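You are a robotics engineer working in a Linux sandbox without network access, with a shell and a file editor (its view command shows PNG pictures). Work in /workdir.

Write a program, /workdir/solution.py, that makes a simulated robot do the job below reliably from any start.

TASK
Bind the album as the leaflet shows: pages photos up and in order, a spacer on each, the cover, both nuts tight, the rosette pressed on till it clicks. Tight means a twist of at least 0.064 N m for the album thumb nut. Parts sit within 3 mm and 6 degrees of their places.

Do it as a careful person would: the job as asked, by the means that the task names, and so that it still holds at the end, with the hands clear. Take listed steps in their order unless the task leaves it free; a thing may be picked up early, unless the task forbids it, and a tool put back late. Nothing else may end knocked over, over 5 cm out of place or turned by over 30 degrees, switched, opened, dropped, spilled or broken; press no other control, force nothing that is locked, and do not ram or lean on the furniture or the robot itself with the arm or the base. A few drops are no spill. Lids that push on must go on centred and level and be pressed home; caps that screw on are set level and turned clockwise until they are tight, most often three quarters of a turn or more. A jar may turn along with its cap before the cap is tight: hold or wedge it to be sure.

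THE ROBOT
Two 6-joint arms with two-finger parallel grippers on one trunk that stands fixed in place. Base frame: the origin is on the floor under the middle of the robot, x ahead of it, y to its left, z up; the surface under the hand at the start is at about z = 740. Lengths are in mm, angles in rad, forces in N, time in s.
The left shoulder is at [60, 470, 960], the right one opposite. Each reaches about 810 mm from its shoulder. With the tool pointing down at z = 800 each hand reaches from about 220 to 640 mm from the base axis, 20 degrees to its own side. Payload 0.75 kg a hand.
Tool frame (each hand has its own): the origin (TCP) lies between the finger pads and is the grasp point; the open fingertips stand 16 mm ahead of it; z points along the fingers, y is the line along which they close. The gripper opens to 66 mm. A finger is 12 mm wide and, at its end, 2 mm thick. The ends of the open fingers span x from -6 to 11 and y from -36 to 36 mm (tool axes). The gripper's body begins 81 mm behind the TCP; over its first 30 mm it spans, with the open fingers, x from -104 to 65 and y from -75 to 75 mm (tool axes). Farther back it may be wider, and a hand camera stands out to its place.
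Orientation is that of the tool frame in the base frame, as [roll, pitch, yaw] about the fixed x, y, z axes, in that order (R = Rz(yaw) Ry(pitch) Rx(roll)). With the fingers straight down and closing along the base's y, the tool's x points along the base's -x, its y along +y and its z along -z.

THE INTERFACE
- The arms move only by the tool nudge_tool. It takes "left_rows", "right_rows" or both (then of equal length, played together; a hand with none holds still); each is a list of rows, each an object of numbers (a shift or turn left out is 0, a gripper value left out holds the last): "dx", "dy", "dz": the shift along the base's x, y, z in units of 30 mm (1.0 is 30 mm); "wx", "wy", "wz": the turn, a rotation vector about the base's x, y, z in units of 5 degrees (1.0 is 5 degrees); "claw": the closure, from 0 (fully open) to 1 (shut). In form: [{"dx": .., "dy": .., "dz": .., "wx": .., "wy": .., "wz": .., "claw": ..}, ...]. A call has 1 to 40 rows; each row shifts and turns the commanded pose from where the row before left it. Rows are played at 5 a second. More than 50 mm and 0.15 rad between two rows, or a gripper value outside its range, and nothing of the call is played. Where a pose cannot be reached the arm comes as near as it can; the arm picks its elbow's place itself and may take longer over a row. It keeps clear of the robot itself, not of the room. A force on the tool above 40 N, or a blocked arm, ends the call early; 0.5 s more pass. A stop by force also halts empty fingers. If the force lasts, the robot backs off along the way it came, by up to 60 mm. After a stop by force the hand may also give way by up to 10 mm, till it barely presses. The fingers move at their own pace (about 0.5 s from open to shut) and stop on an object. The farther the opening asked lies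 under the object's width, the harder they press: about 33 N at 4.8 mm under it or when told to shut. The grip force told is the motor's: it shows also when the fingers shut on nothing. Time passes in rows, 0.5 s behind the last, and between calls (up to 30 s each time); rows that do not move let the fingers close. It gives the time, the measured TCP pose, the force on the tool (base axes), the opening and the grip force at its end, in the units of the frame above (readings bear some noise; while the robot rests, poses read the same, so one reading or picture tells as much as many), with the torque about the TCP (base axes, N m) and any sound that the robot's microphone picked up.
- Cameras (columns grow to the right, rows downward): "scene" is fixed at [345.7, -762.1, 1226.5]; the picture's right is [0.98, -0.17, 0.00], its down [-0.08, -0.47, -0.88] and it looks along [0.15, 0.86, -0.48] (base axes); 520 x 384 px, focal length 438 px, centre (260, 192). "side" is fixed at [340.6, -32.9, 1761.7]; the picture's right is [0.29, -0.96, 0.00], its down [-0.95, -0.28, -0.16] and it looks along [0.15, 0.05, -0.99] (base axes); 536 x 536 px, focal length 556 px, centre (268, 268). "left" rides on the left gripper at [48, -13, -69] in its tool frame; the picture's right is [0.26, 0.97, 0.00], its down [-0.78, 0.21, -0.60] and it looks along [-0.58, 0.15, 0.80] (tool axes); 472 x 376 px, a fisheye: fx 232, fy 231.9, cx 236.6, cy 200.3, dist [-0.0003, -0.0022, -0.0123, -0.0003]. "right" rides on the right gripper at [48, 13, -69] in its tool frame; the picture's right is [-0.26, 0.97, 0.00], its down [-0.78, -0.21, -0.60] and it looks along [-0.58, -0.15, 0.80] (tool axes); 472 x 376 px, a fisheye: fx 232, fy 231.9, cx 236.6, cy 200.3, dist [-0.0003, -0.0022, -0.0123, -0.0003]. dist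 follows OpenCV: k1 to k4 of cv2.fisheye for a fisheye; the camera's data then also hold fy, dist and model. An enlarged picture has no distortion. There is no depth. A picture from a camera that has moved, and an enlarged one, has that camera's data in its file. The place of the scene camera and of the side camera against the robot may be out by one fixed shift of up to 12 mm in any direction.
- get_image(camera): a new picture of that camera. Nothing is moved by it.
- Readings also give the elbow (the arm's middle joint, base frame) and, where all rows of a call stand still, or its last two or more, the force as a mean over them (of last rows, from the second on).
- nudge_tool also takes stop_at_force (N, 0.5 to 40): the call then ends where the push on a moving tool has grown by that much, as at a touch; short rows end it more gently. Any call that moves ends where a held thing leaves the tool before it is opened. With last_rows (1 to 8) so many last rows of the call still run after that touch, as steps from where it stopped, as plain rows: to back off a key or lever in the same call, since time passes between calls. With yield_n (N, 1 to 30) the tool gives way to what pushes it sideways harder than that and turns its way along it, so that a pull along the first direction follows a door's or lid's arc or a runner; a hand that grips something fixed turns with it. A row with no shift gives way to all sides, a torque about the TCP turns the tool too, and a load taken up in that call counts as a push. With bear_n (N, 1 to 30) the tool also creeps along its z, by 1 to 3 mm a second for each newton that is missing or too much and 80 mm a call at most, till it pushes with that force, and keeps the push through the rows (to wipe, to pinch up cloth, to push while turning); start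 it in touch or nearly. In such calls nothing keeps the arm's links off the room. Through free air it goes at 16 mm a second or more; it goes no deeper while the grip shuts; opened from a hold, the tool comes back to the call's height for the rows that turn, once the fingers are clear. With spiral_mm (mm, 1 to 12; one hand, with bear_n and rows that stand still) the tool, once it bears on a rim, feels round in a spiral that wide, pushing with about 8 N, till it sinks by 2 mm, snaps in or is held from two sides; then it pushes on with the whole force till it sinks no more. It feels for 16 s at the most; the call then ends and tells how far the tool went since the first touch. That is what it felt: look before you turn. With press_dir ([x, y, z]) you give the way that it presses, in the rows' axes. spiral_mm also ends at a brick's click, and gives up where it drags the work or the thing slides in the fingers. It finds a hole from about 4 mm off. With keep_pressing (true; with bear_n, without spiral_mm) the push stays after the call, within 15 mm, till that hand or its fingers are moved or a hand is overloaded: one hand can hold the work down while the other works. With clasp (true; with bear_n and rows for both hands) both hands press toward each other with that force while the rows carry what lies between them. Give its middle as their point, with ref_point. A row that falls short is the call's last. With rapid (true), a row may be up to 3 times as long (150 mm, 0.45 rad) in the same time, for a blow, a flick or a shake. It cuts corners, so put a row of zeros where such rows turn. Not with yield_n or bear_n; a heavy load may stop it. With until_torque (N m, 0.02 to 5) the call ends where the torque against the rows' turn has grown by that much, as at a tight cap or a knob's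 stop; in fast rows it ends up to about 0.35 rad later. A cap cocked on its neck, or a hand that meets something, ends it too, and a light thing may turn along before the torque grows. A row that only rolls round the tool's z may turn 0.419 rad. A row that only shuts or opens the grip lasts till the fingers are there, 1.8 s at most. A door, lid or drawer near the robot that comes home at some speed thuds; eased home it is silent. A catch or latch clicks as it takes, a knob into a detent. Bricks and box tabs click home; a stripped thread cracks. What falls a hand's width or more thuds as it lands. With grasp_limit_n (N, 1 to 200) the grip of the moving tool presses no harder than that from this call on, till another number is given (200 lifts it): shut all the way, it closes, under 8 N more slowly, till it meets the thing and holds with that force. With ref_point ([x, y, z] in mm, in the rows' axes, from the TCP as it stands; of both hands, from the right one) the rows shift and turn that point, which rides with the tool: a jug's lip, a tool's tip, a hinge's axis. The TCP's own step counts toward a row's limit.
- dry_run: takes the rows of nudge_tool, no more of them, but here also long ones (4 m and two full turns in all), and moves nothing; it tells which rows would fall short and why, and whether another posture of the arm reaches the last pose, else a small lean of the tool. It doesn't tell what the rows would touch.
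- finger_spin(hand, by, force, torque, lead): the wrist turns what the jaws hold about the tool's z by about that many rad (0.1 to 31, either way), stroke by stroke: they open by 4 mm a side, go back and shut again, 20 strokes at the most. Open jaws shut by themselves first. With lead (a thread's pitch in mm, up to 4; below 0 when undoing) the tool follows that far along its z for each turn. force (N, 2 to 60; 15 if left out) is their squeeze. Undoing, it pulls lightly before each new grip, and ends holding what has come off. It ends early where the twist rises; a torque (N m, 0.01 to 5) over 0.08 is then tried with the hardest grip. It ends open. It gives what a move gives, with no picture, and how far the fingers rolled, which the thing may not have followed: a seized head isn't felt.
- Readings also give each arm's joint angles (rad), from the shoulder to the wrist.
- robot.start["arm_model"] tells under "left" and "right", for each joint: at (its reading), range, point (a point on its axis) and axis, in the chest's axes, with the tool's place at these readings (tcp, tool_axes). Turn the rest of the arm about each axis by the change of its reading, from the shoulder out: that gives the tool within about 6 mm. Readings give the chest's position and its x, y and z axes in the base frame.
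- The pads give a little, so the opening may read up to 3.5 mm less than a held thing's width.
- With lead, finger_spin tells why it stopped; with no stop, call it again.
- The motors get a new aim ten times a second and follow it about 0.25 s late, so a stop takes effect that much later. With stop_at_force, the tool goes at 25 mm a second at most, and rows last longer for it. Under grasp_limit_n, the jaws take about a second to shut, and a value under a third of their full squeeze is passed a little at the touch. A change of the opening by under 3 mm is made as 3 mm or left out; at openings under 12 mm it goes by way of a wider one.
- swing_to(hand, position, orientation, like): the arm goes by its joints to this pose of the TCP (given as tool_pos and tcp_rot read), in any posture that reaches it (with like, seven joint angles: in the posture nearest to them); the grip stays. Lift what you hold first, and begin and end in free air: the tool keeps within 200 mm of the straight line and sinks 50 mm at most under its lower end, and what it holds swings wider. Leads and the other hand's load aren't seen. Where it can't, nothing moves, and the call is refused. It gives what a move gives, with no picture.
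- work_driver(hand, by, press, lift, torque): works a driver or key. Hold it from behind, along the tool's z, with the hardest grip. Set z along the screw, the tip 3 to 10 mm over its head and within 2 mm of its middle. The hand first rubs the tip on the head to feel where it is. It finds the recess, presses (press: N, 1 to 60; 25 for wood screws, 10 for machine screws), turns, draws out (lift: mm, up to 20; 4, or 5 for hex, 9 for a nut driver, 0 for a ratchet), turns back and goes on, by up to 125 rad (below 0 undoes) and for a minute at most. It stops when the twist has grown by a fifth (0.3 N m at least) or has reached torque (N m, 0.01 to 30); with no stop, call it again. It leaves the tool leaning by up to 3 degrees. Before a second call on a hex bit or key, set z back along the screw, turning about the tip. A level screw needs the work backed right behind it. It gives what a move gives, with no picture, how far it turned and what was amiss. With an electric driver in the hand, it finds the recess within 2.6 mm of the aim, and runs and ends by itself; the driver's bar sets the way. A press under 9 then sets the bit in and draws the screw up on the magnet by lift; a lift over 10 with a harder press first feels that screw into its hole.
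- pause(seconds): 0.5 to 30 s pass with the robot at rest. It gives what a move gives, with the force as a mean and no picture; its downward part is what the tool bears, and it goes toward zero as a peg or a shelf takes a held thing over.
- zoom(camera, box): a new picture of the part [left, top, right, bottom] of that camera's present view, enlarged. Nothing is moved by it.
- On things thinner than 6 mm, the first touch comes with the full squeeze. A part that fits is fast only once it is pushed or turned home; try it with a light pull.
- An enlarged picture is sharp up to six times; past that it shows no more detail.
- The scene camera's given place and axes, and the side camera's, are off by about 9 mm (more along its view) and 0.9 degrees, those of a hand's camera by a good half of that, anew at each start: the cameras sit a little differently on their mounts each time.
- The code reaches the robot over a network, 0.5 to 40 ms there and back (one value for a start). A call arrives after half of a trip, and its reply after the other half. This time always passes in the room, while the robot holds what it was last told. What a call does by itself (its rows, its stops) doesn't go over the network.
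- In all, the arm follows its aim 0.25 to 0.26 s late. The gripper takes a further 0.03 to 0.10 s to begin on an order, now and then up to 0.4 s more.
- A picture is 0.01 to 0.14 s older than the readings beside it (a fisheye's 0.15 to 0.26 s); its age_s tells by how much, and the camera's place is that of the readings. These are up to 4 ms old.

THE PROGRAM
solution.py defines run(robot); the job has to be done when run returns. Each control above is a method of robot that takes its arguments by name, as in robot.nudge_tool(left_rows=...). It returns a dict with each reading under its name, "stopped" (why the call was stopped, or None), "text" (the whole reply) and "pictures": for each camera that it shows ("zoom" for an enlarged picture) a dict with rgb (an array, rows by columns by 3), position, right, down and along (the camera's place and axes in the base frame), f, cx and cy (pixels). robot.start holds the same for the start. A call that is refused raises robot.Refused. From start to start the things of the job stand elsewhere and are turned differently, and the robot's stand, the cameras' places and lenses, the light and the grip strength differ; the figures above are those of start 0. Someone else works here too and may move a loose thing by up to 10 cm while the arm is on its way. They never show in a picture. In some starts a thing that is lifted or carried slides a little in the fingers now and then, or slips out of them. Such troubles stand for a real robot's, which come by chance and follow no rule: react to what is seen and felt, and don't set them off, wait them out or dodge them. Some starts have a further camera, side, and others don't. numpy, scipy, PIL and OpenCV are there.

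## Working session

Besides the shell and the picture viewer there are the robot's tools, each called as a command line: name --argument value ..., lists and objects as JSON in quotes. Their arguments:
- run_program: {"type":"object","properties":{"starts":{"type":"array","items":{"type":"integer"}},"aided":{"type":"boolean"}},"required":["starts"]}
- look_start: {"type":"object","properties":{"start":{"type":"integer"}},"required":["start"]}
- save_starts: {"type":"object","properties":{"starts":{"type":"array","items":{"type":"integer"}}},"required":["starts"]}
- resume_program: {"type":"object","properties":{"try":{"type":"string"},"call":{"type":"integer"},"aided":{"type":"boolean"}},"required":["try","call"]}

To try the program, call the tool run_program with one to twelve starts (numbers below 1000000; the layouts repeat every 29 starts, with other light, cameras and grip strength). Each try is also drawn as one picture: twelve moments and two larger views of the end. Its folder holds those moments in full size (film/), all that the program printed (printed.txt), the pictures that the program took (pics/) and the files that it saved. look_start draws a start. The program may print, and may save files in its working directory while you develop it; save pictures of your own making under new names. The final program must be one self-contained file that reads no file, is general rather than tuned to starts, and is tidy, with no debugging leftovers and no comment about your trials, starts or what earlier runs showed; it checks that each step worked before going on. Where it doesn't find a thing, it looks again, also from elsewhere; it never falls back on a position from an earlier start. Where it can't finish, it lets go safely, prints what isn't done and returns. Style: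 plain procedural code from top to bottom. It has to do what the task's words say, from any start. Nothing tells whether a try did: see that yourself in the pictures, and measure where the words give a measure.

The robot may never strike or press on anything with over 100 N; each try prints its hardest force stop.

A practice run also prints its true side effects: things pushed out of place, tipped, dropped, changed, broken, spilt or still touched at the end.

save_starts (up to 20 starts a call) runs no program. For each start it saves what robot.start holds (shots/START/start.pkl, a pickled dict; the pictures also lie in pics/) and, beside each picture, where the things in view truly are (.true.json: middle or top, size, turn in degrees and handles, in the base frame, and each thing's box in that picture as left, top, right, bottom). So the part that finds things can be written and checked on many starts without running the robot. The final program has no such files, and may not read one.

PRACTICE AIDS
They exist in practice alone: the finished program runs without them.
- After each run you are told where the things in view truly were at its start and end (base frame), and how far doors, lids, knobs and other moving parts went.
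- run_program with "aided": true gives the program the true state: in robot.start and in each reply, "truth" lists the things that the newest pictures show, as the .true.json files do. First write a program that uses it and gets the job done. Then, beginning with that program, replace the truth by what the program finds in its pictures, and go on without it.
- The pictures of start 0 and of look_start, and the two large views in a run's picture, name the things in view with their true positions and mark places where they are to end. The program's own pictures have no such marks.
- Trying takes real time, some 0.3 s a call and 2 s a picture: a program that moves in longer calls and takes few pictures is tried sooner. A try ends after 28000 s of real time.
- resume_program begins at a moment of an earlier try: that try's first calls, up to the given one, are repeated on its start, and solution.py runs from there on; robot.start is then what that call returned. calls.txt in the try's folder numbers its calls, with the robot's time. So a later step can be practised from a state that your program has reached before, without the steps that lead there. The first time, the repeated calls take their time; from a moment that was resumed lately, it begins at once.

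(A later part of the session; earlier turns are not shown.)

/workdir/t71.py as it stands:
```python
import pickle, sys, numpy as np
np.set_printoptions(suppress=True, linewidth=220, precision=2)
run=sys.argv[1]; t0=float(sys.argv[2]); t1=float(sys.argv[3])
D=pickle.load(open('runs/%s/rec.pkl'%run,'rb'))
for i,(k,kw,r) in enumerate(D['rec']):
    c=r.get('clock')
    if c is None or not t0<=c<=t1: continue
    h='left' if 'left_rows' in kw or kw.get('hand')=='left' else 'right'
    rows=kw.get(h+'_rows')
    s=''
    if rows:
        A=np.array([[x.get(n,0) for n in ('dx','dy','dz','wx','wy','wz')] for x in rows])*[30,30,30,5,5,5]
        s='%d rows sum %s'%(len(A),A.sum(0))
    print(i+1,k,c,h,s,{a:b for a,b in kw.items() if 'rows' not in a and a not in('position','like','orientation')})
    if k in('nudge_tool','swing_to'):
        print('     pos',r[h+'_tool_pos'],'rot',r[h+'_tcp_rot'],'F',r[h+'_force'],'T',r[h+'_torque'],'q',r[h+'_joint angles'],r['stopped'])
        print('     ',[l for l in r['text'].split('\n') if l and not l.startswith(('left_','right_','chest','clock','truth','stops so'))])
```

```bash
cd /workdir && awk '/CHECKPOINT stack_up front/{f=1} f' runs/037_start27/printed.txt | cut -c1-175 | grep -v "^  hold\|sight\|pick\|plan" | sed -n 1,150p
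```

```text
CHECKPOINT stack_up front cover call 476 real 1803
  fallen? 221.6875 [4.  4.4] 0.01 [-0.17 -0.98] [ 0.6 -4.1]
  LOOK FOR nut [-168. -334.   27.]
  found nut False 1.0 [-168.9 -337.5    1.8] [-168.7 -337.3   -2. ] [0. 0.] T [-127 -419   -3] y-87 t0 | T [-170 -335   -1] y237 t28 |
  release [ 1.5  0.1  4.  -0.3 -5.2 -0.8]
  post 0.94 [-0.2 -0.6  0. ] 21
  above [ 0.1  1.6 12.6  3.1  1.7  4.6]
  above [-0.5 -0.5  3.6 -0.9 -1.2 -3.9]
  in [ 0.6  0.  -1.7 -1.5 -0.7  1.9]
  started [ 1.16  1.46 -2.27] [545  70 788] 131 0 | [505  50 765] -90 0 |
  nut 0.98 [ 1.  -0.2] 36.2 [-561.9  -48.4] [545  70 788] 131 0 | [505  50 765] -90 0 |
   shut [-0.7 -0.9 -1.4] 16.8  turn 59.0 [ 0.6 -0.7  0.1] -0.06 1230.3 [545  70 788] 72 1 | [505  50 765] -90 0 |
   shut [ 0.2  0.6 -0.8] 16.8  turn 60.0 [ 0.2 -0.1  0.2] -0.09 1240.4 [545  71 788] 12 0 | [505  51 765] -90 0 |
   shut [-0.4 -0.8 -1.1] 16.8  turn 59.0 [0.  0.4 0.6] -0.06 1250.8 [544  71 788] -47 1 | [504  51 765] -90 1 |
   shut [ 0.2  0.8 -0.5] 16.8  turn 60.0 [ 0.1  0.6 -0.1] 0.04 1261.1 [544  71 788] -108 1 | [504  51 765] -90 1 |
   shut [-0.9  0.4  0.2] 16.8  turn 60.0 [ 0.8 -0.5  0.3] -0.06 1271.4 [545  70 788] -169 0 | [505  50 765] -90 0 |
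  nut 1.0 [-0.1  0.1] 35.2 [-561.6  -48.5] [545  70 787] -169 0 | [505  50 765] -90 0 |
   shut [-0.6  0.2 -0.2] 16.8  turn 60.0 [-0.5  1.   0.4] -0.08 1281.5 [544  71 788] 132 1 | [504  51 765] -90 1 |
   shut [ 0.3 -0.3 -0.2] 16.8  turn 60.0 [-0.1  0.8  1.1] -0.04 1289.2 [544  71 788] 72 1 | [504  51 766] -90 1 |
   shut [0.2 0.3 0.6] 16.8  turn 60.0 [-0.   1.1  0.1] -0.04 1297.1 [544  72 787] 11 1 | [504  51 765] -90 1 |
   shut [-0.5  0.1 -0.5] 16.8  turn 60.0 [0.3 0.4 0.3] -0.08 1305.0 [545  71 787] -50 1 | [505  51 765] -90 1 |
   shut [-0.3  0.6  0.6] 16.8  turn 60.0 [0.9 0.1 0.1] -0.06 1312.9 [545  70 787] -110 1 | [505  50 765] -90 1 |
  nut 1.0 [0.  0.1] 35.1 [-561.7  -48.4] [545  70 787] -110 0 | [505  50 765] -90 0 |
   shut [-0.6 -0.7  0.2] 16.8  turn 60.0 [ 0.6  0.  -0. ] -0.09 1322.7 [545  71 787] -169 1 | [505  51 765] -90 1 |
   shut [ 0.2  0.4 -0.2] 16.8  turn 61.0 [ 0.8 -0.2  0.3] -0.1 1330.7 [545  71 787] 131 1 | [505  51 765] -90 1 |
   shut [ 0.6  0.7 -0.3] 16.8  turn 60.0 [-0.   0.4  0.2] -0.08 1338.4 [544  71 787] 72 1 | [504  51 765] -90 1 |
   shut [-0.1  0.5 -0.1] 16.8  turn 60.0 [ 0.2 -0.2  0. ] -0.11 1346.3 [545  71 786] 11 1 | [504  51 765] -90 1 |
   shut [0.1 0.2 0.3] 16.8  turn 60.0 [ 0.2  0.1 -0.1] -0.09 1354.2 [545  71 786] -48 1 | [504  51 765] -90 1 |
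  nut 1.0 [-0.7  0.2] 34.0 [-561.6  -48.5] [544  70 786] -48 0 | [504  50 765] -90 0 |
   shut [-0.5 -0.8 -0.4] 16.8  turn 60.0 [ 0.3 -0.3 -0.1] -0.12 1364.0 [544  70 786] -108 1 | [504  50 765] -90 1 |
   shut [-0.6 -1.   0.3] 16.8  turn 60.0 [0.4 0.6 0.2] -0.09 1372.3 [544  71 786] -168 1 | [504  51 765] -90 1 |
   shut [ 0.3 -1.1 -1.1] 16.8  turn 60.0 [0.  0.5 1.5] -0.05 1380.2 [544  71 787] 132 1 | [504  51 766] -90 1 |
   shut [ 0.5 -0.   0.1] 16.8  turn 60.0 [-0.9  1.6  1.5] -0.09 1388.2 [544  72 787] 71 2 | [504  51 766] -90 2 |
   shut [-0.5  0.1  0.7] 16.8  turn 60.0 [-0.1  0.9  0. ] -0.07 1396.1 [544  71 786] 10 1 | [504  51 765] -90 1 |
  nut 1.0 [-0.1  0.1] 33.0 [-561.6  -48.7] [544  70 785] 10 0 | [504  51 765] -90 0 |
   shut [-0.9  0.7  0.1] 17.1  turn 60.0 [ 0.7 -0.2 -0.5] -0.08 1406.0 [545  70 785] -50 0 | [505  50 765] -90 0 |
   shut [ 0.4 -0.5 -1.1] 16.8  turn 59.0 [0.  0.5 0.6] -0.1 1413.9 [544  71 786] -109 1 | [504  51 765] -90 1 |
   shut [-0.5  0.3 -0.4] 16.8  turn 60.0 [ 0.2  0.3 -0.1] -0.07 1421.8 [544  71 785] -169 1 | [504  51 765] -90 1 |
   shut [ 0.1 -0.1  0.6] 16.8  turn 60.0 [-0.3  0.7  0.5] -0.11 1429.7 [544  71 785] 131 1 | [504  51 765] -90 1 |
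   shut [-0.6  0.3  0.3] 16.8  turn 59.0 [ 0.   0.5 -0.1] -0.04 1437.5 [544  71 785] 71 1 | [504  51 765] -90 1 |
  nut 1.0 [ 0.1 -0.1] 32.5 [-561.5  -48.7] [544  70 785] 71 0 | [504  51 765] -90 0 |
  tight? 4.15 0.8 33.0 0.001 [-2. -5.  3. -0.  0.  1.] [-2.29 -4.    0.  ]
   shut [-0.4  0.6 -0.1] 16.8  turn 60.0 [ 0.6 -0.  -0.3] -0.12 1447.4 [545  71 785] 11 1 | [504  51 765] -90 1 |
   shut [-0.1  0.5  0. ] 16.8  turn 60.0 [ 0.8 -0.2 -0.3] -0.1 1455.3 [545  70 785] -49 1 | [505  51 765] -90 1 |
   shut [0.1 0.3 0.7] 16.8  turn 60.0 [ 0.2 -0.5 -0.1] -0.11 1463.3 [544  70 784] -109 0 | [504  50 765] -90 0 |
  nut 1.0 [ 0.2 -0.4] 32.1 [-561.4  -48.6] [544  70 784] -109 0 | [504  50 765] -90 0 |
  tight? 4.66 0.87 32.5 -0.012 [-1.  1. -7.  1.  5. -3.] [-3.11 -3.65  0.  ]
   shut [-0.6  0.1  0.1] 16.8  turn 60.0 [ 0.3 -0.1 -0.1] -0.13 1473.2 [544  70 784] -169 1 | [504  50 765] -90 0 |
   shut [ 0.4  0.4 -0.5] 16.8  turn 60.0 [-0.1  0.8  0.3] -0.11 1481.2 [544  71 784] 132 1 | [504  51 765] -90 1 |
   shut [ 0.6 -0.5 -0.4] 16.8  turn 59.0 [0.4 0.5 0.7] -0.07 1489.5 [544  71 784] 70 0 | [504  51 765] -90 0 |
  nut 1.0 [-0.3  0.8] 31.9 [-561.3  -48.5] [544  71 784] 70 0 | [504  51 765] -90 0 |
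  tight? 5.15 0.6 32.1 -0.016 [-1. -1. -5.  0.  6. -0.] [-3.35 -4.    0.  ]
   shut [-0.3  0.1 -0.1] 16.8  turn 60.0 [-0.1  0.6 -0.1] -0.13 1499.5 [544  71 784] 10 1 | [504  51 765] -90 1 |
   shut [-0.8 -0.6  0. ] 16.8  turn 60.0 [0.1 0.4 0. ] -0.1 1507.4 [544  71 784] -51 1 | [504  51 765] -90 1 |
   shut [0.3 0.4 0.9] 16.8  turn 60.0 [-0.3  0.8  0.2] -0.03 1515.3 [544  71 784] -110 1 | [504  51 765] -90 1 |
  nut 1.0 [-0.1 -0.1] 31.5 [-561.4  -48.4] [544  71 784] -110 0 | [504  51 765] -90 0 |
  tight? 5.65 0.63 31.9 -0.017 [-1. -1. -3.  1.  3. -2.] [-3.21 -4.    0.  ]
   shut [-0.4 -0.3  0.2] 16.8  turn 58.0 [-0.2 -0.3  0.7] 0.07 1525.1 [544  71 784] -166 1 | [504  51 765] -90 1 |
   shut [0.3 0.9 0.1] 16.8  turn 60.0 [-1.2  0.1 -0.1] 0.07 1532.7 [544  70 784] -171 0 | [504  51 765] -90 0 |
   shut [-0.   0.3  0.2] 16.8  turn 59.0 [-0.7  0.  -0.2] -0.05 1540.6 [544  71 783] -171 0 | [504  51 765] -90 0 |
  nut 1.0 [ 0.2 -0.4] 31.0 [-561.1  -48.9] [544  71 783] -171 0 | [504  51 765] -90 0 |
  tight? 6.14 0.73 31.5 0.046 [-1. -2. -0.  1.  1. -0.] [-2.15 -3.93  0.  ]
   shut [-0.3 -0.1 -0.6] 16.8  turn 59.0 [ 0.3 -0.5  0.1] -0.08 1550.6 [544  70 784] -171 0 | [504  51 765] -90 0 |
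   shut [ 0.5  0.7 -0.3] 16.8  turn 59.0 [-0.1 -0.4  0.6] -0.08 1558.5 [544  70 784] -171 0 | [504  51 765] -90 0 |
   shut [-0.5  0.2  0. ] 16.8  turn 59.0 [ 0.  -0.2  0.2] -0.07 1566.5 [544  70 783] -171 0 | [504  51 765] -90 0 |
  nut 1.0 [ 0.2 -0.3] 31.2 [-561.   -49.1] [544  70 783] -171 0 | [504  51 765] -90 0 |
  tight? 6.64 0.53 31.2 0.056 [ 0. -1. -2. -1.  1.  3.] [-2.28 -3.39  0.  ]
   shut [ 0.5 -0.7 -0.7] 16.8  turn 59.0 [-0.5  0.4  0.5] -0.05 1576.4 [544  70 783] -171 0 | [504  51 765] -90 0 |
   shut [-0.6  0.2  0.3] 16.8  turn 59.0 [-0.5  0.3 -0.1] -0.08 1584.1 [544  70 783] -171 0 | [504  51 765] -90 0 |
   shut [ 0.1 -0.2 -0.2] 16.8  turn 59.0 [-0.3  0.   0.9] 0.03 1592.1 [544  71 784] -171 0 | [504  51 765] -90 0 |
  nut 1.0 [-0.1  0.1] 30.9 [-561.1  -48.9] [544  71 783] -171 0 | [504  51 765] -90 0 |
  tight? 7.13 0.5 31.0 0.027 [-1. -6.  6.  1. -2.  5.] [-1.65 -3.73  0.  ]
   shut [-0.2 -0.2  0.2] 16.8  turn 59.0 [-1.   0.1  0. ] -0.04 1601.9 [544  70 784] -171 0 | [504  51 765] -90 0 |
   shut [ 0.3  1.2 -0.5] 16.8  turn 59.0 [ 0.6 -1.2  0.8] -0.01 1609.8 [544  70 784] -171 0 | [504  51 765] -90 0 |
   shut [0.  0.3 0.1] 16.8  turn 60.0 [ 0.4 -0.3  0.6] 0.04 1617.8 [544  71 784] -171 0 | [504  51 765] -90 0 |
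  nut 1.0 [0.1 0.1] 30.9 [-561.  -49.] [544  71 783] -171 0 | [504  51 765] -90 0 |
  tight? 7.62 0.28 30.9 0.056 [ 0. -3. -0.  2.  2. -0.] [-1.63 -3.02  0.  ]
   shut [-1.3 -0.6 -0.2] 16.8  turn 59.0 [ 1.2 -0.9  0.2] -0.03 1627.7 [544  71 783] -171 0 | [504  51 765] -90 0 |
   shut [-0.7 -0.4  0.5] 16.8  turn 60.0 [ 0.1 -0.7  0.4] -0.02 1635.6 [544  70 783] -171 0 | [504  51 765] -90 0 |
   shut [0.5 0.2 0.1] 16.8  turn 59.0 [-0.7 -0.   0.2] -0.09 1643.5 [544  71 783] -171 0 | [504  51 765] -90 0 |
  nut 1.0 [ 0.  -0.2] 31.1 [-560.9  -49. ] [544  71 783] -171 0 | [504  51 765] -90 0 |
  tight? 8.12 0.02 30.9 0.064 [-0. -1. -2. -2.  2.  3.] [-1.95 -2.2   0.  ]
CHECKPOINT screw_on nut call 655 real 3815
  LOOK FOR nut [-124. -419.   23.]
  found nut False 1.0 [-181.6 -412.4   -1.9] [-182.6 -412.1   -6. ] [0. 0.] T [-185 -410   -3] y269 t0 | T [-17  22  34] y-81 t0 |
  release [-0.3 -0.5  0.3 -0.8  0.4 -1.4]
  INJECTED DROP nut stack 31.0 [-50. -18.  60.]
  LOOK FOR nut [-104.  -17.   68.]
  found nut True 1.0 [-105.3  -18.5   25. ] [-105.9  -17.9   31. ] [0. 2.] T [-106  -18   36] y-7 t0 | T [-15  20  37] y-81 t0 |
  post 0.55 [-0.4  0.2  0. ] 31
  above [ 0.1 -1.  15.4 -4.5 -3.6 -0.7]
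  above [-0.2  1.2  3.7  2.1  1.3  3.3]
  in [ 0.3 -0.2 -0.7 -1.  -1.9 -2.7]
  started [-0.58  2.32 -2.76] [465  70 788] -138 0 | [545  70 783] -170 0 | [505  50 765] -90 0 |
  locate left 304 0.97 0.09 [ 1.8 -3.4  1.3 -9.9 -4.1  1.6]
  nut 1.0 [ 0.8 -0.6] 36.8 [-560.1  -50.7] [465  70 788] -138 0 | [545  70 783] -170 0 | [505  50 765] -90 0 |
   shut [ 1.2  0.6 -0.6] 16.8  turn 90.0 [ 0.2 -0.3  0. ] -0.11 1802.0 [464  70 788] 131 0 | [544  70 783] -170 0 | [504  50 765] -90 0 |
   shut [ 0.7 -0.6 -0.8] 16.8  turn 90.0 [-0.9  0.4  0.2] -0.1 1816.7 [464  71 788] 40 0 | [544  71 783] -171 0 | [504  51 765] -90 0 |
   shut [-0.3 -0.7 -0.5] 16.8  turn 90.0 [-0.3  0.2 -0.3] -0.11 1831.2 [464  71 788] -51 1 | [544  71 784] -170 1 | [504  51 765] -90 1 |
  nut 1.0 [-0.6  0.3] 35.6 [-559.8  -50.8] [464  71 787] -51 0 | [544  71 783] -170 0 | [504  51 765] -90 0 |
   shut [0.3 0.4 1.1] 16.8  turn 90.0 [-0.8  0.7  0.1] -0.07 1843.5 [463  72 788] -142 1 | [543  72 784] -170 1 | [503  52 765] -90 1 |
   shut [0.3 1.  0.4] 16.8  turn 91.0 [-0.7  0.  -0.4] -0.11 1854.0 [463  71 787] 128 0 | [543  71 783] -170 0 | [503  51 765] -90 0 |
   shut [-0.2  0.4  0.1] 16.8  turn 90.0 [-0.8  0.1  0. ] -0.12 1864.4 [463  71 787] 38 0 | [543  71 784] -170 0 | [503  51 765] -90 0 |
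  nut 1.0 [ 0.5 -0.3] 35.4 [-558.3  -51.9] [463  71 787] 38 0 | [543  71 783] -170 0 | [503  51 765] -90 0 |
   shut [ 0.2 -0.  -0.3] 16.8  turn 90.0 [-0.3 -0.4 -0.4] -0.1 1876.9 [462  71 787] -53 0 | [542  71 783] -170 0 | [502  51 765] -90 0 |
   shut [-0.2 -0.   0.1] 16.8  turn 91.0 [-0.7 -0.3 -0.4] -0.06 1887.6 [462  71 786] -143 0 | [542  71 783] -171 0 | [502  51 765] -90 0 |
   shut [-1.  -0.6 -0.8] 16.8  turn 91.0 [-0.4 -0.6 -0.1] -0.09 1898.1 [461  72 786] 127 0 | [541  72 783] -170 0 | [501  52 765] -90 0 |
  nut 1.0 [-0.   0.1] 34.6 [-557.1  -52.4] [461  72 786] 127 0 | [541  72 783] -170 0 | [501  52 765] -90 0 |
   shut [ 0.1 -0.  -0.3] 16.8  turn 90.0 [-0.4  0.4  0.2] -0.12 1910.6 [461  72 786] 37 1 | [541  73 784] -170 1 | [501  52 765] -90 1 |
   shut [0.  0.9 0.9] 17.1  turn 90.0 [-0.5  0.1 -0.6] -0.1 1921.1 [461  72 786] -53 0 | [541  72 783] -171 0 | [501  52 765] -90 0 |
   shut [-1.  -0.5 -0.2] 16.8  turn 89.0 [-0.5  0.3  0.1] -0.07 1931.5 [461  72 786] -143 0 | [541  72 783] -171 0 | [501  52 765] -90 0 |
  nut 1.0 [ 0.2 -0.2] 33.8 [-556.2  -53.5] [461  72 786] -143 0 | [541  72 783] -171 0 | [501  52 765] -90 0 |
   shut [ 0.4  0.4 -0.2] 16.8  turn 91.0 [-0.5 -0.3 -0.5] -0.09 1943.7 [460  72 785] 127 0 | [540  72 783] -170 0 | [500  52 765] -90 0 |
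   shut [ 0.1 -0.2 -0. ] 16.8  turn 90.0 [-0.2 -0.4 -0.3] -0.1 1954.2 [460  72 785] 36 0 | [540  73 783] -170 0 | [500  52 765] -90 0 |
   shut [-0.3 -0.3 -0.9] 17.1  turn 90.0 [-0.5 -0.4 -0.1] -0.08 1964.6 [460  72 785] -54 0 | [540  72 783] -170 0 | [500  52 765] -90 0 |
  nut 1.0 [-0.  0.] 33.5 [-555.3  -53.8] [460  72 785] -54 0 | [540  72 783] -171 0 | [500  52 765] -90 0 |
   shut [0.7 0.3 0.8] 16.8  turn 91.0 [-0.4  0.2 -0.3] -0.11 1977.0 [459  73 785] -144 0 | [539  73 783] -170 0 | [499  53 765] -90 0 |
   shut [-0.   0.3 -0.2] 16.8  turn 90.0 [-0.3 -0.2 -0.4] -0.11 1987.5 [459  73 785] 126 0 | [539  73 783] -170 0 | [499  53 765] -90 0 |
  nut 1.0 [-0.1  0.1] 32.7 [-554.7  -54.1] [459  73 785] 126 0 | [539  73 783] -170 0 | [499  53 765] -90 0 |
  tight? 4.26 0.89 33.5 -0.002 [ 2. -3.  4.  1.  2.  2.] [4.   0.23 0.  ]
   shut [-0.2 -0.1  0.4] 16.8  turn 91.0 [-0.7 -0.  -0.3] -0.13 2000.3 [459  73 784] 36 0 | [539  73 783] -170 0 | [499  53 765] -90 0 |
   shut [-0.5  0.1  0.4] 16.8  turn 91.0 [-0.8  0.2 -0.6] -0.02 2010.8 [459  73 784] -53 0 | [539  73 783] -171 0 | [498  53 765] -90 0 |
  nut 1.0 [0.1 0. ] 32.9 [-553.9  -54.8] [458  73 784] -53 0 | [538  73 783] -171 0 | [498  53 765] -90 0 |
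  tight? 4.77 0.49 32.9 0.005 [ 2. -1.  2. -0.  3. -0.] [4.   0.15 0.  ]
   shut [0.2 0.  0.1] 16.8  turn 90.0 [-0.5  0.2 -0.3] -0.04 2023.1 [458  73 784] -143 0 | [538  73 783] -171 0 | [498  53 765] -90 0 |
   shut [-0.4  0.2  0.3] 16.8  turn 90.0 [-0.5 -0.  -0.2] -0.09 2033.6 [458  73 784] 127 0 | [538  73 783] -171 0 | [498  53 765] -90 0 |
  nut 1.0 [-0.1 -0.1] 32.1 [-553.6  -54.6] [458  73 784] 127 0 | [538  73 783] -171 0 | [498  53 765] -90 0 |
  tight? 5.27 0.77 32.7 0.027 [ 3.  1. -2. -0.  5.  1.] [4.   0.06 0.  ]
   shut [-0.4 -0.1 -0.4] 16.8  turn 90.0 [-0.6  0.1 -0.2] -0.09 2046.0 [458  73 784] 37 0 | [538  73 783] -171 0 | [498  53 765] -90 0 |
   shut [-0.2 -0.8 -0.3] 16.8  turn 89.0 [0.7 0.  0.2] 0.09 2056.6 [457  74 783] -44 0 | [537  74 783] -171 0 | [497  54 765] -91 0 |
  nut 1.0 [-0.2  0.9] 31.7 [-553.8  -53.2] [457  74 783] -44 0 | [537  74 783] -171 0 | [497  54 765] -91 0 |
  tight? 5.77 0.82 32.1 0.067 [ 1. -5.  9.  2. -2.  3.] [3.66 0.01 0.  ]
   shut [ 0.2  1.2 -0.4] 17.1   [call 793 nudge_tool] stopped in row 23 (left hand): the held thing left the tool; the commanded pose is now the measured one
  turn 90.0 [ 6.4 -1.5  5.9] 0.06 2069.8 [456  79 784] -42 6 | [536  78 784] -171 6 | [496  57 768] -90 6 |
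  nut 1.0 [-0.6 -0.1] 32.8 [-552.   -55.5] [456  75 783] -42 0 | [536  75 783] -171 0 | [496  55 765] -90 0 |
  tight? 6.02 0.38 32.1 0.084 [ 2. -2.  1.  3.  3. -0.] [0.48 0.75 0.  ]
   shut [0.8 0.1 0.7] 17.1  turn 89.0 [-1.   0.5 -0.2] 0.1 2082.4 [456  75 783] -44 0 | [536  74 783] -171 0 | [496  54 765] -91 0 |
   shut [-1.6 -1.4 -0.3] 17.1  turn 89.0 [-0.1 -0.3  0.4] 0.05 2092.8 [455  76 783] -44 0 | [535  75 783] -171 0 | [495  55 765] -91 0 |
  nut 1.0 [0.4 0.1] 32.2 [-550.5  -56.9] [455  76 783] -44 0 | [535  75 783] -171 0 | [495  55 765] -91 0 |
  tight? 6.51 0.28 32.2 0.139 [ 1.  1. -3.  1.  8. -0.] [1.06 0.67 0.  ]
   shut [0.  1.  0.4] 17.1  turn 89.0 [ 1.2 -0.5  0.5] 0.09 2105.8 [453  77 784] -44 1 | [533  76 784] -171 1 | [493  56 765] -91 1 |
   shut [-0.9 -0.4 -0.5] 17.1  turn 89.0 [-0.5  0.2  0.6] 0.09 2116.1 [453  77 783] -44 0 | [533  76 783] -171 0 | [493  56 765] -91 0 |
  nut 1.0 [-0.1 -0.1] 31.9 [-548.9  -57.1] [453  77 783] -44 0 | [533  76 783] -171 0 | [493  56 765] -91 0 |
  tight? 7.0 -0.01 32.2 0.176 [ 2. -1.  1. -1.  3.  1.] [0.72 0.82 0.  ]
CHECKPOINT screw_on nut call 810 real 5521
  INJECTED DROP rosette stack 31.0 [  7. -71.  43.]
  LOOK FOR rosette [-45. -69.  48.]
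  found rosette False 1.0 [-47.1 -69.3  -2.3] [-47.1 -69.5   0. ] [0. 1.] T [-48 -70   6] y98 t0 |
  stud 0.8 [0.  0.4 5. ]
  above [ 0.4 -1.4 11.6 -3.3  1.7 -6.4]
```

```bash
cd /workdir && python3 t71.py 037_start27 2040 2084 | cut -c1-260; awk '/CHECKPOINT stack_up front/{f=1} f' runs/037_start8/printed.txt | cut -c1-175 | grep -v "^  hold\|sight\|pick\|plan" | awk '{ if ($0 ~ /shut/) { n=split($0,a,"|"); print } else print }' | sed -n 60,190p
```

```text
785 nudge_tool 2040.9 left 22 rows sum [-7.8  -7.95 -8.95  1.76  2.41 90.14] {'yield_n': 30, 'grasp_limit_n': 200}
     pos [452.3, 72.6, 796.4] rot [-3.12, -0.52, 0.96] F [-7.6, 11.8, 2.0] T [-0.19, -0.13, -0.18] q [0.956, 1.121, 0.0, 0.677, -0.478, 1.56, -1.162] None
      ["left joints allow a turn about the tool's z of: [1.745, -4.189]"]
786 nudge_tool 2046.0 left 23 rows sum [  7.38   9.21  12.2   -0.75  -4.35 -89.61] {'yield_n': 30}
     pos [453.3, 83.6, 796.0] rot [3.117, -0.516, -0.585] F [-0.4, -0.7, -2.9] T [0.1, -0.04, -0.03] q [0.806, 0.639, 0.0, 1.642, -0.246, 0.36, -2.717] None
      ["left joints allow a turn about the tool's z of: [0.349, -5.76]"]
787 nudge_tool 2051.4 left 22 rows sum [ -7.25  -9.12 -11.97   2.06   3.09  89.62] {'yield_n': 30, 'grasp_limit_n': 200}
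     pos [452.4, 72.2, 796.4] rot [-3.124, -0.52, 0.96] F [-7.7, 12.6, 2.7] T [-0.15, -0.07, -0.16] q [0.958, 1.121, 0.0, 0.675, -0.48, 1.559, -1.161] None
      ["left joints allow a turn about the tool's z of: [1.745, -4.189]"]
788 nudge_tool 2056.6 left 23 rows sum [  6.35  10.42  12.33  -0.91  -4.57 -89.59] {'yield_n': 30}
     pos [454.4, 83.7, 796.4] rot [3.098, -0.52, -0.555] F [5.3, -7.8, -4.9] T [0.23, 0.07, 0.17] q [0.803, 0.637, 0.0, 1.646, -0.232, 0.351, -2.709] None
      ["left joints allow a turn about the tool's z of: [0.349, -5.76]"]
789 nudge_tool 2058.6 left 2 rows sum [0 0 0 0 0 0] {'grasp_limit_n': 200}
     pos [454.8, 83.8, 796.6] rot [3.1, -0.524, -0.552] F [1.5, -1.1, 0.2] T [0.12, 0.13, 0.07] q [0.805, 0.637, 0.0, 1.646, -0.253, 0.349, -2.683] None
      ["left joints allow a turn about the tool's z of: [0.349, -5.76]"]
790 swing_to 2059.3 left  {'hand': 'left'}
     pos [455.5, 84.2, 796.5] rot [3.103, -0.524, -0.55] F [1.9, -0.8, -0.4] T [0.12, 0.12, 0.08] q [0.805, 0.637, 0.0, 1.646, -0.262, 0.349, -2.674] None
      []
792 nudge_tool 2064.5 left 21 rows sum [-4.88 -7.18 -6.53  2.    2.83 88.93] {'yield_n': 30, 'grasp_limit_n': 200}
     pos [452.8, 75.3, 796.6] rot [-3.131, -0.518, 0.971] F [-8.2, 12.1, 1.7] T [-0.13, -0.06, -0.08] q [0.953, 1.101, 0.0, 0.714, -0.48, 1.538, -1.147] None
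      ["left joints allow a turn about the tool's z of: [1.92, -4.189]"]
793 nudge_tool 2069.8 left 23 rows sum [  8.55   7.73  12.73  -0.84  -4.9  -89.77] {'yield_n': 30}
     pos [461.6, 82.8, 802.5] rot [3.101, -0.541, -0.562] F [1.1, -1.6, 0.8] T [0.11, 0.1, 0.08] q [0.796, 0.635, 0.0, 1.632, -0.241, 0.346, -2.714] stopped in row 23 (left hand): the held thing left the tool; the commanded pose is now the measured one
      ["left joints allow a turn about the tool's z of: [0.349, -5.76]", 'stopped in row 23 (left hand): the held thing left the tool; the commanded pose is now the measured one']
794 nudge_tool 2070.9 left 2 rows sum [0 0 0 0 0 0] {'grasp_limit_n': 200}
     pos [461.2, 83.3, 802.4] rot [3.105, -0.536, -0.562] F [-1.6, 2.6, 0.0] T [-0.15, -0.13, -0.11] q [0.796, 0.635, 0.0, 1.632, -0.241, 0.351, -2.714] None
      ["left joints allow a turn about the tool's z of: [0.349, -5.76]"]
795 swing_to 2071.7 left  {'hand': 'left'}
     pos [461.0, 83.8, 802.1] rot [3.107, -0.532, -0.562] F [-3.0, 2.4, -1.7] T [-0.17, -0.11, 0.0] q [0.796, 0.635, 0.0, 1.632, -0.241, 0.356, -2.714] None
      []
797 nudge_tool 2077.3 left 22 rows sum [-13.96  -6.89 -12.42   2.46   3.44  89.17] {'yield_n': 30, 'grasp_limit_n': 200}
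     pos [451.0, 74.9, 797.6] rot [-3.126, -0.513, 0.965] F [-7.5, 11.7, 1.0] T [-0.16, -0.17, -0.14] q [0.955, 1.093, 0.0, 0.724, -0.475, 1.534, -1.15] None
      ["left joints allow a turn about the tool's z of: [1.92, -4.189]"]
798 nudge_tool 2082.4 left 23 rows sum [  4.56   9.06  12.47  -1.06  -4.27 -89.85] {'yield_n': 30}
     pos [451.5, 85.1, 797.2] rot [3.098, -0.513, -0.555] F [5.3, -7.2, -3.8] T [0.24, 0.08, 0.18] q [0.805, 0.63, 0.0, 1.655, -0.227, 0.356, -2.712] None
      ["left joints allow a turn about the tool's z of: [0.349, -5.76]"]
  tight? 7.14 -0.02 30.9 0.032 [ 2. -4.  1. -3. -2.  1.] [-1.9  -2.28  0.  ]
   shut [-0.7 -0.1  0.1] 17.0  turn 78.0 [ 0.3  0.3 -1. ] -0.01 1332.3 [539 122 783] 159 0 | [499 102 765] -90 0 |
   shut [ 0.4 -1.3 -0.6] 17.0  turn 78.0 [-0.3  0.7  0.1] -0.03 1341.6 [539 122 783] 159 0 | [499 102 765] -90 0 |
  nut 1.0 [-0.1 -0.3] 30.7 [-552.3  -98.7] [539 122 783] 160 0 | [499 102 765] -90 0 |
  tight? 7.57 -0.17 30.9 0.026 [ 0. -6.  3. -1. -2. -0.] [-1.89 -2.76  0.  ]
   shut [0.5 0.8 0.4] 17.0  turn 78.0 [-1.  -0.6 -0.1] -0.09 1352.7 [539 122 783] 159 0 | [499 102 765] -90 0 |
   shut [ 0.  -0.   0.8] 17.0  turn 78.0 [-0.7 -1.3 -0.3] 0.01 1362.0 [538 122 783] 159 0 | [498 102 765] -90 0 |
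  nut 1.0 [0.  0.1] 30.6 [-551.2  -98.8] [538 122 783] 159 0 | [498 102 765] -90 0 |
  tight? 8.01 -0.01 30.7 0.012 [ 1. -6.  6. -3. -4. -0.] [-1.04 -1.82  0.  ]
   shut [-0.4  0.4 -0.2] 17.0  turn 78.0 [-0.4 -0.6 -0.5] -0.04 1373.3 [537 123 783] 159 0 | [497 103 765] -90 0 |
   shut [-0.7 -0.1  0.1] 17.0  turn 77.0 [ 0.4 -1.3 -0.2] -0.0 1382.6 [537 123 783] 159 0 | [497 103 765] -90 0 |
  nut 1.0 [0. 0.] 30.9 [-549.7  -99.9] [537 123 783] 159 0 | [497 103 765] -90 0 |
  tight? 8.44 -0.01 30.7 0.013 [ 1. -1. -4. -4.  1.  0.] [-1.04 -0.89  0.  ]
   shut [-0.2 -0.1  0.2] 17.0  turn 79.0 [ 0.5 -1.4 -0.1] -0.0 1394.0 [537 123 783] 159 0 | [497 103 765] -90 0 |
   shut [ 0.1  0.  -0.6] 17.0  turn 78.0 [ 0.2 -1.1 -0.2] 0.02 1403.4 [536 123 783] 159 0 | [496 103 765] -90 0 |
  nut 1.0 [0.1 0.1] 30.6 [-548.2 -101. ] [536 123 783] 160 0 | [496 103 765] -90 0 |
  tight? 8.87 0.14 30.6 0.041 [ 0. -1. -7. -1.  3. -6.] [-1.38  0.32  0.  ]
   shut [0.6 0.4 0.5] 17.0  turn 78.0 [ 0.4 -0.1 -0.6] -0.04 1414.8 [536 123 783] 159 0 | [496 103 765] -90 0 |
   shut [-0.1 -1.1  0.7] 16.8  turn 77.0 [-0.1  0.2 -0.2] -0.04 1424.0 [535 123 783] 159 0 | [495 104 765] -90 0 |
  nut 1.0 [-0.1 -0.1] 30.7 [-547.7 -101.6] [535 123 783] 160 0 | [495 104 765] -90 0 |
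  tight? 9.3 0.1 30.7 0.031 [ 0. -2. -2. -2.  1.  0.] [-1.56  0.27  0.  ]
CHECKPOINT screw_on nut call 580 real 3483
  INJECTED DROP nut stack 31.0 [ -70. -102.   23.]
  LOOK FOR nut [-124. -101.   28.]
  found nut False 1.0 [-124.6 -101.3    1.3] [-124.5 -101.2    0. ] [-0.  0.] T [-15  19  37] y250 t0 | T [-124 -102    6] y-22 t0 |
  post 0.95 [0.4 0.8 0. ] 31
  above [-1.  -0.1 11.1 -4.3  3.7  1.2]
  above [ 1.   1.1  6.8  6.1 -2.6 -0.3]
  in [-0.3 -0.2 -1.2 -3.1 -1.  -2.1]
  started [-0.35  1.11 -2.44] [536 123 783] 160 0 | [456 123 788] -127 0 | [496 103 765] -90 0 |
  nut 1.0 [ 0.3 -1.1] 35.4 [-548.3 -101.1] [536 123 783] 160 0 | [456 123 788] -127 0 | [496 103 765] -90 0 |
   shut [-0.   0.4 -1. ] 16.8  turn 90.0 [ 0.7 -0.5  0.1] -0.05 1537.2 [536 123 783] 160 0 | [456 123 788] 143 0 | [496 103 765] -90 0 |
   shut [-0.1  0.5 -0.1] 16.8  turn 90.0 [ 0.2 -0.7 -0.1] -0.08 1551.7 [536 123 783] 160 0 | [456 123 788] 54 0 | [496 103 765] -90 0 |
   shut [-0.6  0.3 -0.7] 16.8  turn 90.0 [-0.3 -0.1 -0. ] -0.01 1566.1 [535 123 783] 160 0 | [455 123 788] -36 0 | [495 103 765] -90 0 |
  nut 1.0 [-0.1  1. ] 34.9 [-547.9 -101.5] [536 124 783] 160 0 | [456 124 787] -35 0 | [496 104 765] -90 0 |
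   shut [ 0.2 -0.9 -0.1] 16.8  turn 90.0 [ 0.3 -0.6  0.1] -0.12 1582.6 [535 124 784] 160 0 | [455 124 787] -125 0 | [495 104 765] -90 0 |
   shut [ 0.1 -0.1  0.3] 16.8  turn 90.0 [ 0.6 -0.5 -0.3] -0.06 1597.2 [535 124 783] 160 0 | [455 124 787] 146 0 | [495 104 765] -90 0 |
   shut [-0.3  0.7 -0.7] 16.8  turn 90.0 [ 0.6 -1.  -0.1] -0.02 1611.5 [535 124 783] 160 0 | [455 124 787] 56 0 | [495 104 765] -90 0 |
  nut 1.0 [ 0.  -0.5] 34.3 [-547.4 -101.6] [535 124 783] 160 0 | [455 124 787] 56 0 | [495 104 765] -90 0 |
   shut [0.1 0.1 0.1] 16.8  turn 90.0 [-0.5  1.   0.3] -0.0 1623.5 [534 125 784] 160 1 | [454 125 787] -34 1 | [494 104 765] -90 1 |
   shut [-0.5 -0.5  0.1] 16.8  turn 90.0 [-0.2  0.7 -0. ] -0.08 1633.6 [535 125 784] 160 0 | [455 124 787] -124 0 | [495 104 765] -90 0 |
   shut [-0.2  0.  -0.3] 16.8  turn 90.0 [-0.1 -0.1  0.1] -0.12 1644.0 [535 124 783] 160 0 | [455 124 786] 145 0 | [495 104 765] -90 0 |
  nut 1.0 [-0.2 -0.1] 33.8 [-547.3 -102.1] [535 124 783] 160 0 | [455 124 786] 145 0 | [495 104 765] -90 0 |
   shut [ 0.  -0.2  0.2] 16.8  turn 90.0 [0.5 0.  0.2] -0.0 1656.3 [535 124 784] 160 0 | [455 124 786] 55 0 | [495 104 765] -90 0 |
   shut [ 0.3  0.1 -0.3] 16.8  turn 90.0 [-0.2  0.3  0.3] -0.02 1666.5 [534 124 783] 160 0 | [454 124 786] -35 0 | [494 104 765] -90 0 |
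   shut [ 0.3 -0.   0.3] 16.8  turn 89.0 [-0.5  0.4  0.5] -0.02 1677.0 [534 125 784] 160 0 | [454 125 786] -124 0 | [494 105 765] -90 0 |
  nut 1.0 [-0.7  0.7] 33.2 [-546.9 -101.4] [534 125 783] 160 0 | [454 124 786] -124 0 | [494 104 765] -90 0 |
   shut [0.7 0.  0.2] 16.8  turn 90.0 [0.1 0.5 0. ] 0.07 1689.0 [534 125 784] 160 1 | [454 125 786] 145 1 | [494 105 765] -90 1 |
   shut [ 0.2 -0.2 -0.4] 16.8  turn 90.0 [0.2 0.8 0.1] 0.06 1699.7 [533 125 784] 160 1 | [453 125 785] 56 1 | [493 105 765] -90 1 |
   shut [-0.3 -0.  -0.3] 16.8  turn 90.0 [-0.3  0.  -0.1] -0.09 1709.9 [533 125 783] 160 0 | [453 124 785] -34 0 | [493 105 765] -90 0 |
  nut 1.0 [ 0.3 -0.6] 32.5 [-546.1 -102.4] [533 125 783] 160 0 | [453 124 785] -34 0 | [493 105 765] -90 0 |
   shut [0.6 1.  0.4] 16.8  turn 90.0 [-0.   0.7  0. ] -0.08 1722.1 [533 125 784] 160 1 | [453 125 785] -125 1 | [493 105 765] -90 1 |
   shut [ 0.   0.6 -0.4] 16.8  turn 90.0 [-0.3  0.1 -0.2] -0.05 1732.4 [533 125 783] 160 0 | [453 124 785] 145 0 | [493 105 765] -90 0 |
  nut 1.0 [ 0.1 -0.3] 32.5 [-545.6 -103.2] [533 125 783] 160 0 | [453 124 785] 145 0 | [493 105 765] -90 0 |
  tight? 4.25 0.76 32.5 0.002 [ 2. -2.  1. -2.  2.  2.] [-0.44 -0.59  0.  ]
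   shut [-0.2 -0.1  0.6] 16.8  turn 90.0 [-0.1 -0.  -0.4] -0.07 1744.6 [533 125 784] 160 0 | [453 124 785] 54 0 | [493 105 765] -90 0 |
   shut [-0.4  0.1  0.1] 16.8  turn 90.0 [ 0.   0.1 -0.5] -0.02 1754.9 [533 125 784] 160 0 | [453 125 784] -36 0 | [493 105 765] -90 0 |
  nut 1.0 [-0.2  0.5] 31.8 [-545.4 -102.7] [533 125 783] 160 0 | [453 125 784] -36 0 | [493 105 765] -90 0 |
  tight? 4.75 0.78 32.5 -0.037 [ 2. -2.  1. -3.  1.  1.] [-0.43 -0.62  0.  ]
   shut [0.3 0.3 0. ] 16.8  turn 91.0 [ 0.6 -0.4 -0.1] -0.1 1766.9 [533 125 783] 160 0 | [453 124 784] -127 0 | [493 105 765] -90 0 |
   shut [-0.  -0.1 -0. ] 16.8  turn 90.0 [ 0.  -0.1 -0.2] -0.06 1777.5 [533 125 783] 160 0 | [453 124 784] 143 0 | [493 105 765] -90 0 |
  nut 1.0 [ 0.1 -0.4] 31.3 [-545.2 -102.6] [533 125 783] 160 0 | [453 124 784] 143 0 | [493 105 765] -90 0 |
  tight? 5.25 0.88 31.8 -0.044 [ 2.  0. -3. -3.  5. -1.] [-0.74 -0.33  0.  ]
   shut [-0.3 -0.3  0.1] 16.8  turn 90.0 [ 0.2  0.  -0.2] -0.03 1789.7 [532 125 784] 160 0 | [452 124 784] 53 0 | [493 105 765] -90 0 |
   shut [ 0.1  0.4 -0.1] 16.8  turn 89.0 [ 0.3  0.6 -0.2] 0.03 1800.1 [532 125 783] 160 0 | [452 125 784] -35 0 | [492 105 765] -90 0 |
  nut 1.0 [-0.   0.6] 30.8 [-545.2 -102.7] [532 125 783] 160 0 | [452 125 783] -35 0 | [492 105 765] -90 0 |
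  tight? 5.75 0.96 31.3 -0.019 [ 2. -2.  2. -2.  1. -1.] [-1.01 -0.64  0.  ]
   shut [-0.2 -0.3 -0.2] 16.8  turn 89.0 [ 0.5 -0.3  0.2] 0.01 1811.9 [532 125 783] 160 0 | [452 125 783] -42 0 | [492 105 765] -90 0 |
   shut [-0.4 -0.5 -0.1] 16.8  turn 89.0 [0.3 0.1 0.2] -0.0 1822.1 [532 125 784] 159 0 | [452 126 783] -42 0 | [492 105 765] -90 0 |
  nut 1.0 [0.  0.1] 31.0 [-544.3 -103.4] [532 125 783] 160 0 | [452 125 783] -42 0 | [492 105 765] -90 0 |
  tight? 6.24 0.96 31.0 0.009 [ 1. -1. -1. -3.  4.  1.] [-1.41 -0.52  0.  ]
   shut [0.1 0.2 0.3] 17.0  turn 89.0 [-0.1 -0.1  0.1] -0.02 1834.4 [532 125 783] 159 0 | [452 126 783] -42 0 | [491 105 765] -90 0 |
   shut [-0.1  0.1  0.1] 16.8  turn 89.0 [ 3.2 -0.6  3.4] 0.03 1845.1 [526 128 795] 160 7 | [447 128 786] -42 7 | [489 107 773] -90 7 |
  nut 0.85 [-0.5 -4.9] 34.2 [-543.9 -104. ] [531 123 788] 161 6 | [451 122 788] -41 6 | [491 104 768] -89 6 |
  tight? 6.74 -0.14 31.0 0.028 [ 1.  1. -4. -3.  7.  1.] [-2.97 -0.18  0.  ]
   shut [ 0.1  1.4 -0.7] 16.8  turn 89.0 [-0.9  3.7 -2.4] 0.03 1857.6 [531 124 784] 160 1 | [451 124 785] -42 1 | [491 105 765] -90 1 |
   shut [-0.2 -0.  -0.7] 16.8   [call 719 nudge_tool] stopped in row 19 (left hand): the held thing left the tool; the commanded pose is now the measured one
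  turn 76.0 [-7.6 -3.9  2. ] -0.03 1867.0 [541 120 783] 160 0 | [461 120 783] -42 0 | [501 100 765] -90 0 |
  locate left 369 0.96 0.1 [ -8.8   6.3  -0.1   1.3  -0.2 -10.5]
  nut 1.0 [1.4 4.7] 29.8 [-550.8  -95.5] [541 120 783] 160 0 | [461 120 783] -42 0 | [501 100 765] -90 0 |
  tight? 7.2 0.47 31.0 0.02 [ 1. -5.  4. -2. -2.  0.] [ 1.27 -0.05  0.  ]
   shut [-0.5 -0.7  0.7] 16.8  turn 89.0 [ 1.5 -0.1  0.4] -0.02 1878.6 [540 120 783] 160 0 | [460 120 783] -42 0 | [500 100 765] -90 0 |
   shut [-0.4 -0.6 -0.8] 16.8  turn 90.0 [0.4 0.2 0.5] -0.0 1888.8 [540 120 783] 160 0 | [460 120 783] -42 0 | [500 100 765] -90 0 |
  nut 1.0 [-0.8  0.2] 31.1 [-550.7  -95.6] [540 120 783] 160 0 | [460 120 783] -42 0 | [500 100 765] -90 0 |
  tight? 7.69 -0.13 31.1 0.021 [ 1. -7.  9. -4. -5.  4.] [ 0.33 -0.1   0.  ]
   shut [0.4 0.2 0.7] 16.8   [call 731 nudge_tool] stopped in row 21 (left hand): the held thing left the tool; the commanded pose is now the measured one
  turn 83.0 [6.8 1.7 8.9] 0.02 1900.8 [537 126 790] 161 7 | [457 124 785] -40 7 | [499 103 771] -89 7 |
  nut 1.0 [-2.1 -1.4] 32.1 [-550.3  -95.7] [538 121 789] 161 3 | [458 119 786] -40 3 | [499 101 768] -88 3 |
  tight? 7.93 -0.52 31.1 0.019 [ 1. -5.  7. -5. -3.  4.] [-3.08 -0.95  0.  ]
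   shut [0.3 0.3 0.1] 16.8  turn 89.0 [-1.5  2.4 -0.7] 0.14 1912.6 [540 120 784] 160 0 | [460 120 784] -42 0 | [500 100 765] -90 0 |
   shut [0.8 0.1 1. ] 16.8  turn 89.0 [-3.1  2.8  0.3] 0.0 1923.1 [540 120 783] 160 0 | [460 119 783] -41 0 | [500 100 765] -89 0 |
  nut 1.0 [2.7 0.6] 30.9 [-549.9  -96.1] [540 120 783] 160 0 | [460 119 783] -41 0 | [500 100 765] -89 0 |
  tight? 8.42 0.07 31.1 0.048 [ 1. -5.  8. -2. -4.  4.] [-0.78 -3.52  0.  ]
   shut [-0.3  0.6 -0.1] 16.8  turn 89.0 [ 1.8 -0.9  0.2] 0.02 1935.0 [539 120 783] 160 0 | [459 120 783] -41 0 | [499 100 765] -89 0 |
   shut [-0.3 -0.7  0.8] 16.8  turn 89.0 [0.4 0.1 0. ] -0.02 1945.3 [539 121 783] 160 0 | [459 120 783] -42 0 | [499 100 765] -90 0 |
  nut 1.0 [-0.6  0.8] 31.0 [-549.9  -96.5] [539 121 783] 160 0 | [459 120 783] -42 0 | [499 100 765] -90 0 |
  tight? 8.92 0.36 31.0 0.054 [ 1. -2.  3. -3. -1.  2.] [-1.92 -3.13  0.  ]
   shut [ 0.4 -0.5 -0.5] 16.8  turn 89.0 [-0.8  0.1  0.4] -0.0 1957.4 [539 121 783] 160 0 | [459 120 783] -42 0 | [499 101 765] -90 0 |
   shut [-0.   0.3  0.1] 16.8  turn 89.0 [ 0.8 -0.6  0.4] -0.03 1967.4 [539 121 783] 160 0 | [459 121 783] -42 0 | [499 101 765] -90 0 |
  nut 1.0 [-0.1 -0.1] 30.7 [-549.2  -96.4] [539 121 783] 160 0 | [459 121 783] -42 0 | [499 101 765] -90 0 |
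  tight? 9.41 0.29 30.9 0.014 [ 1. -4.  6. -2. -1.  2.] [-1.91 -2.88  0.  ]
   shut [-0.   0.1  0.5] 16.8  turn 89.0 [-0.8 -0.   0.1] -0.01 1979.6 [538 121 783] 160 0 | [458 121 783] -42 0 | [499 101 765] -90 0 |
   shut [-0.2 -0.2  0.2] 16.8  turn 89.0 [ 0.2 -0.1  0.2] 0.01 1989.8 [538 121 783] 160 0 | [458 121 783] -42 0 | [498 101 765] -90 0 |
  nut 1.0 [0.1 0.1] 30.8 [-548.7  -97.1] [538 121 783] 160 0 | [458 121 783] -42 0 | [498 101 765] -90 0 |
  tight? 9.91 0.29 30.8 0.008 [ 1. -2.  4. -3. -1.  1.] [-1.62 -2.83  0.  ]
   shut [ 0.3  0.  -0. ] 16.8  turn 90.0 [ 0.1 -0.3  0. ] 0.03 2002.1 [538 121 783] 160 0 | [458 121 783] -42 0 | [498 101 765] -90 0 |
   shut [-0.1  0.2  0.3] 16.8  turn 89.0 [-0.7 -0.   0.5] -0.01 2012.4 [537 122 783] 160 0 | [457 121 783] -42 0 | [497 102 765] -90 0 |
  nut 1.0 [-0.3  0.1] 30.7 [-548.1  -97.2] [537 122 783] 160 0 | [457 121 783] -41 0 | [497 102 765] -90 0 |
  tight? 10.41 0.12 30.7 0.017 [ 1. -3.  6. -2. -2.  3.] [-1.33 -2.66  0.  ]
CHECKPOINT screw_on nut call 769 real 5831
  locate right 186 0.95 0.11 [-3.5 -1.9  0.6  6.6  0.8 -9.2]
  stud 0.87 [-0.6  0.6  5. ]
  above [-1.4 -1.4 10.  -9.   2.2  2. ]
  above [-0.2  0.4  6.9  3.9 -2.4 -0.2]
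  in [ 0.9 -0.7 -4.9 -7.1 -2.5 -0.5]
  touch [-0.1  1.4  3.1  6.5 -5.   5.3]
  press 8 [-1.0, -0.7, 7.6] [-1.4  0.4  1.8  4.   7.3  4.7] [537 122 783] 160 0 | [457 121 783] -41 0 | [497  93 783] 65 2 | [497 102 765] -89 0 |
   [call 794 nudge_tool] heard: snap
  press 13 [-0.5, -1.5, 12.5] [-1.6  0.2  1.3  2.1  9.2  2.2] [537 122 783] 160 0 | [457 121 783] -41 0 | [497  92 782] 65 1 | [497 102 765] -89 0 |
CHECKPOINT press_on rosette call 799 real 5921
The album is bound.
calls 803 real 5926 18:22 20:01 
...............................................................................................................................................................................
```

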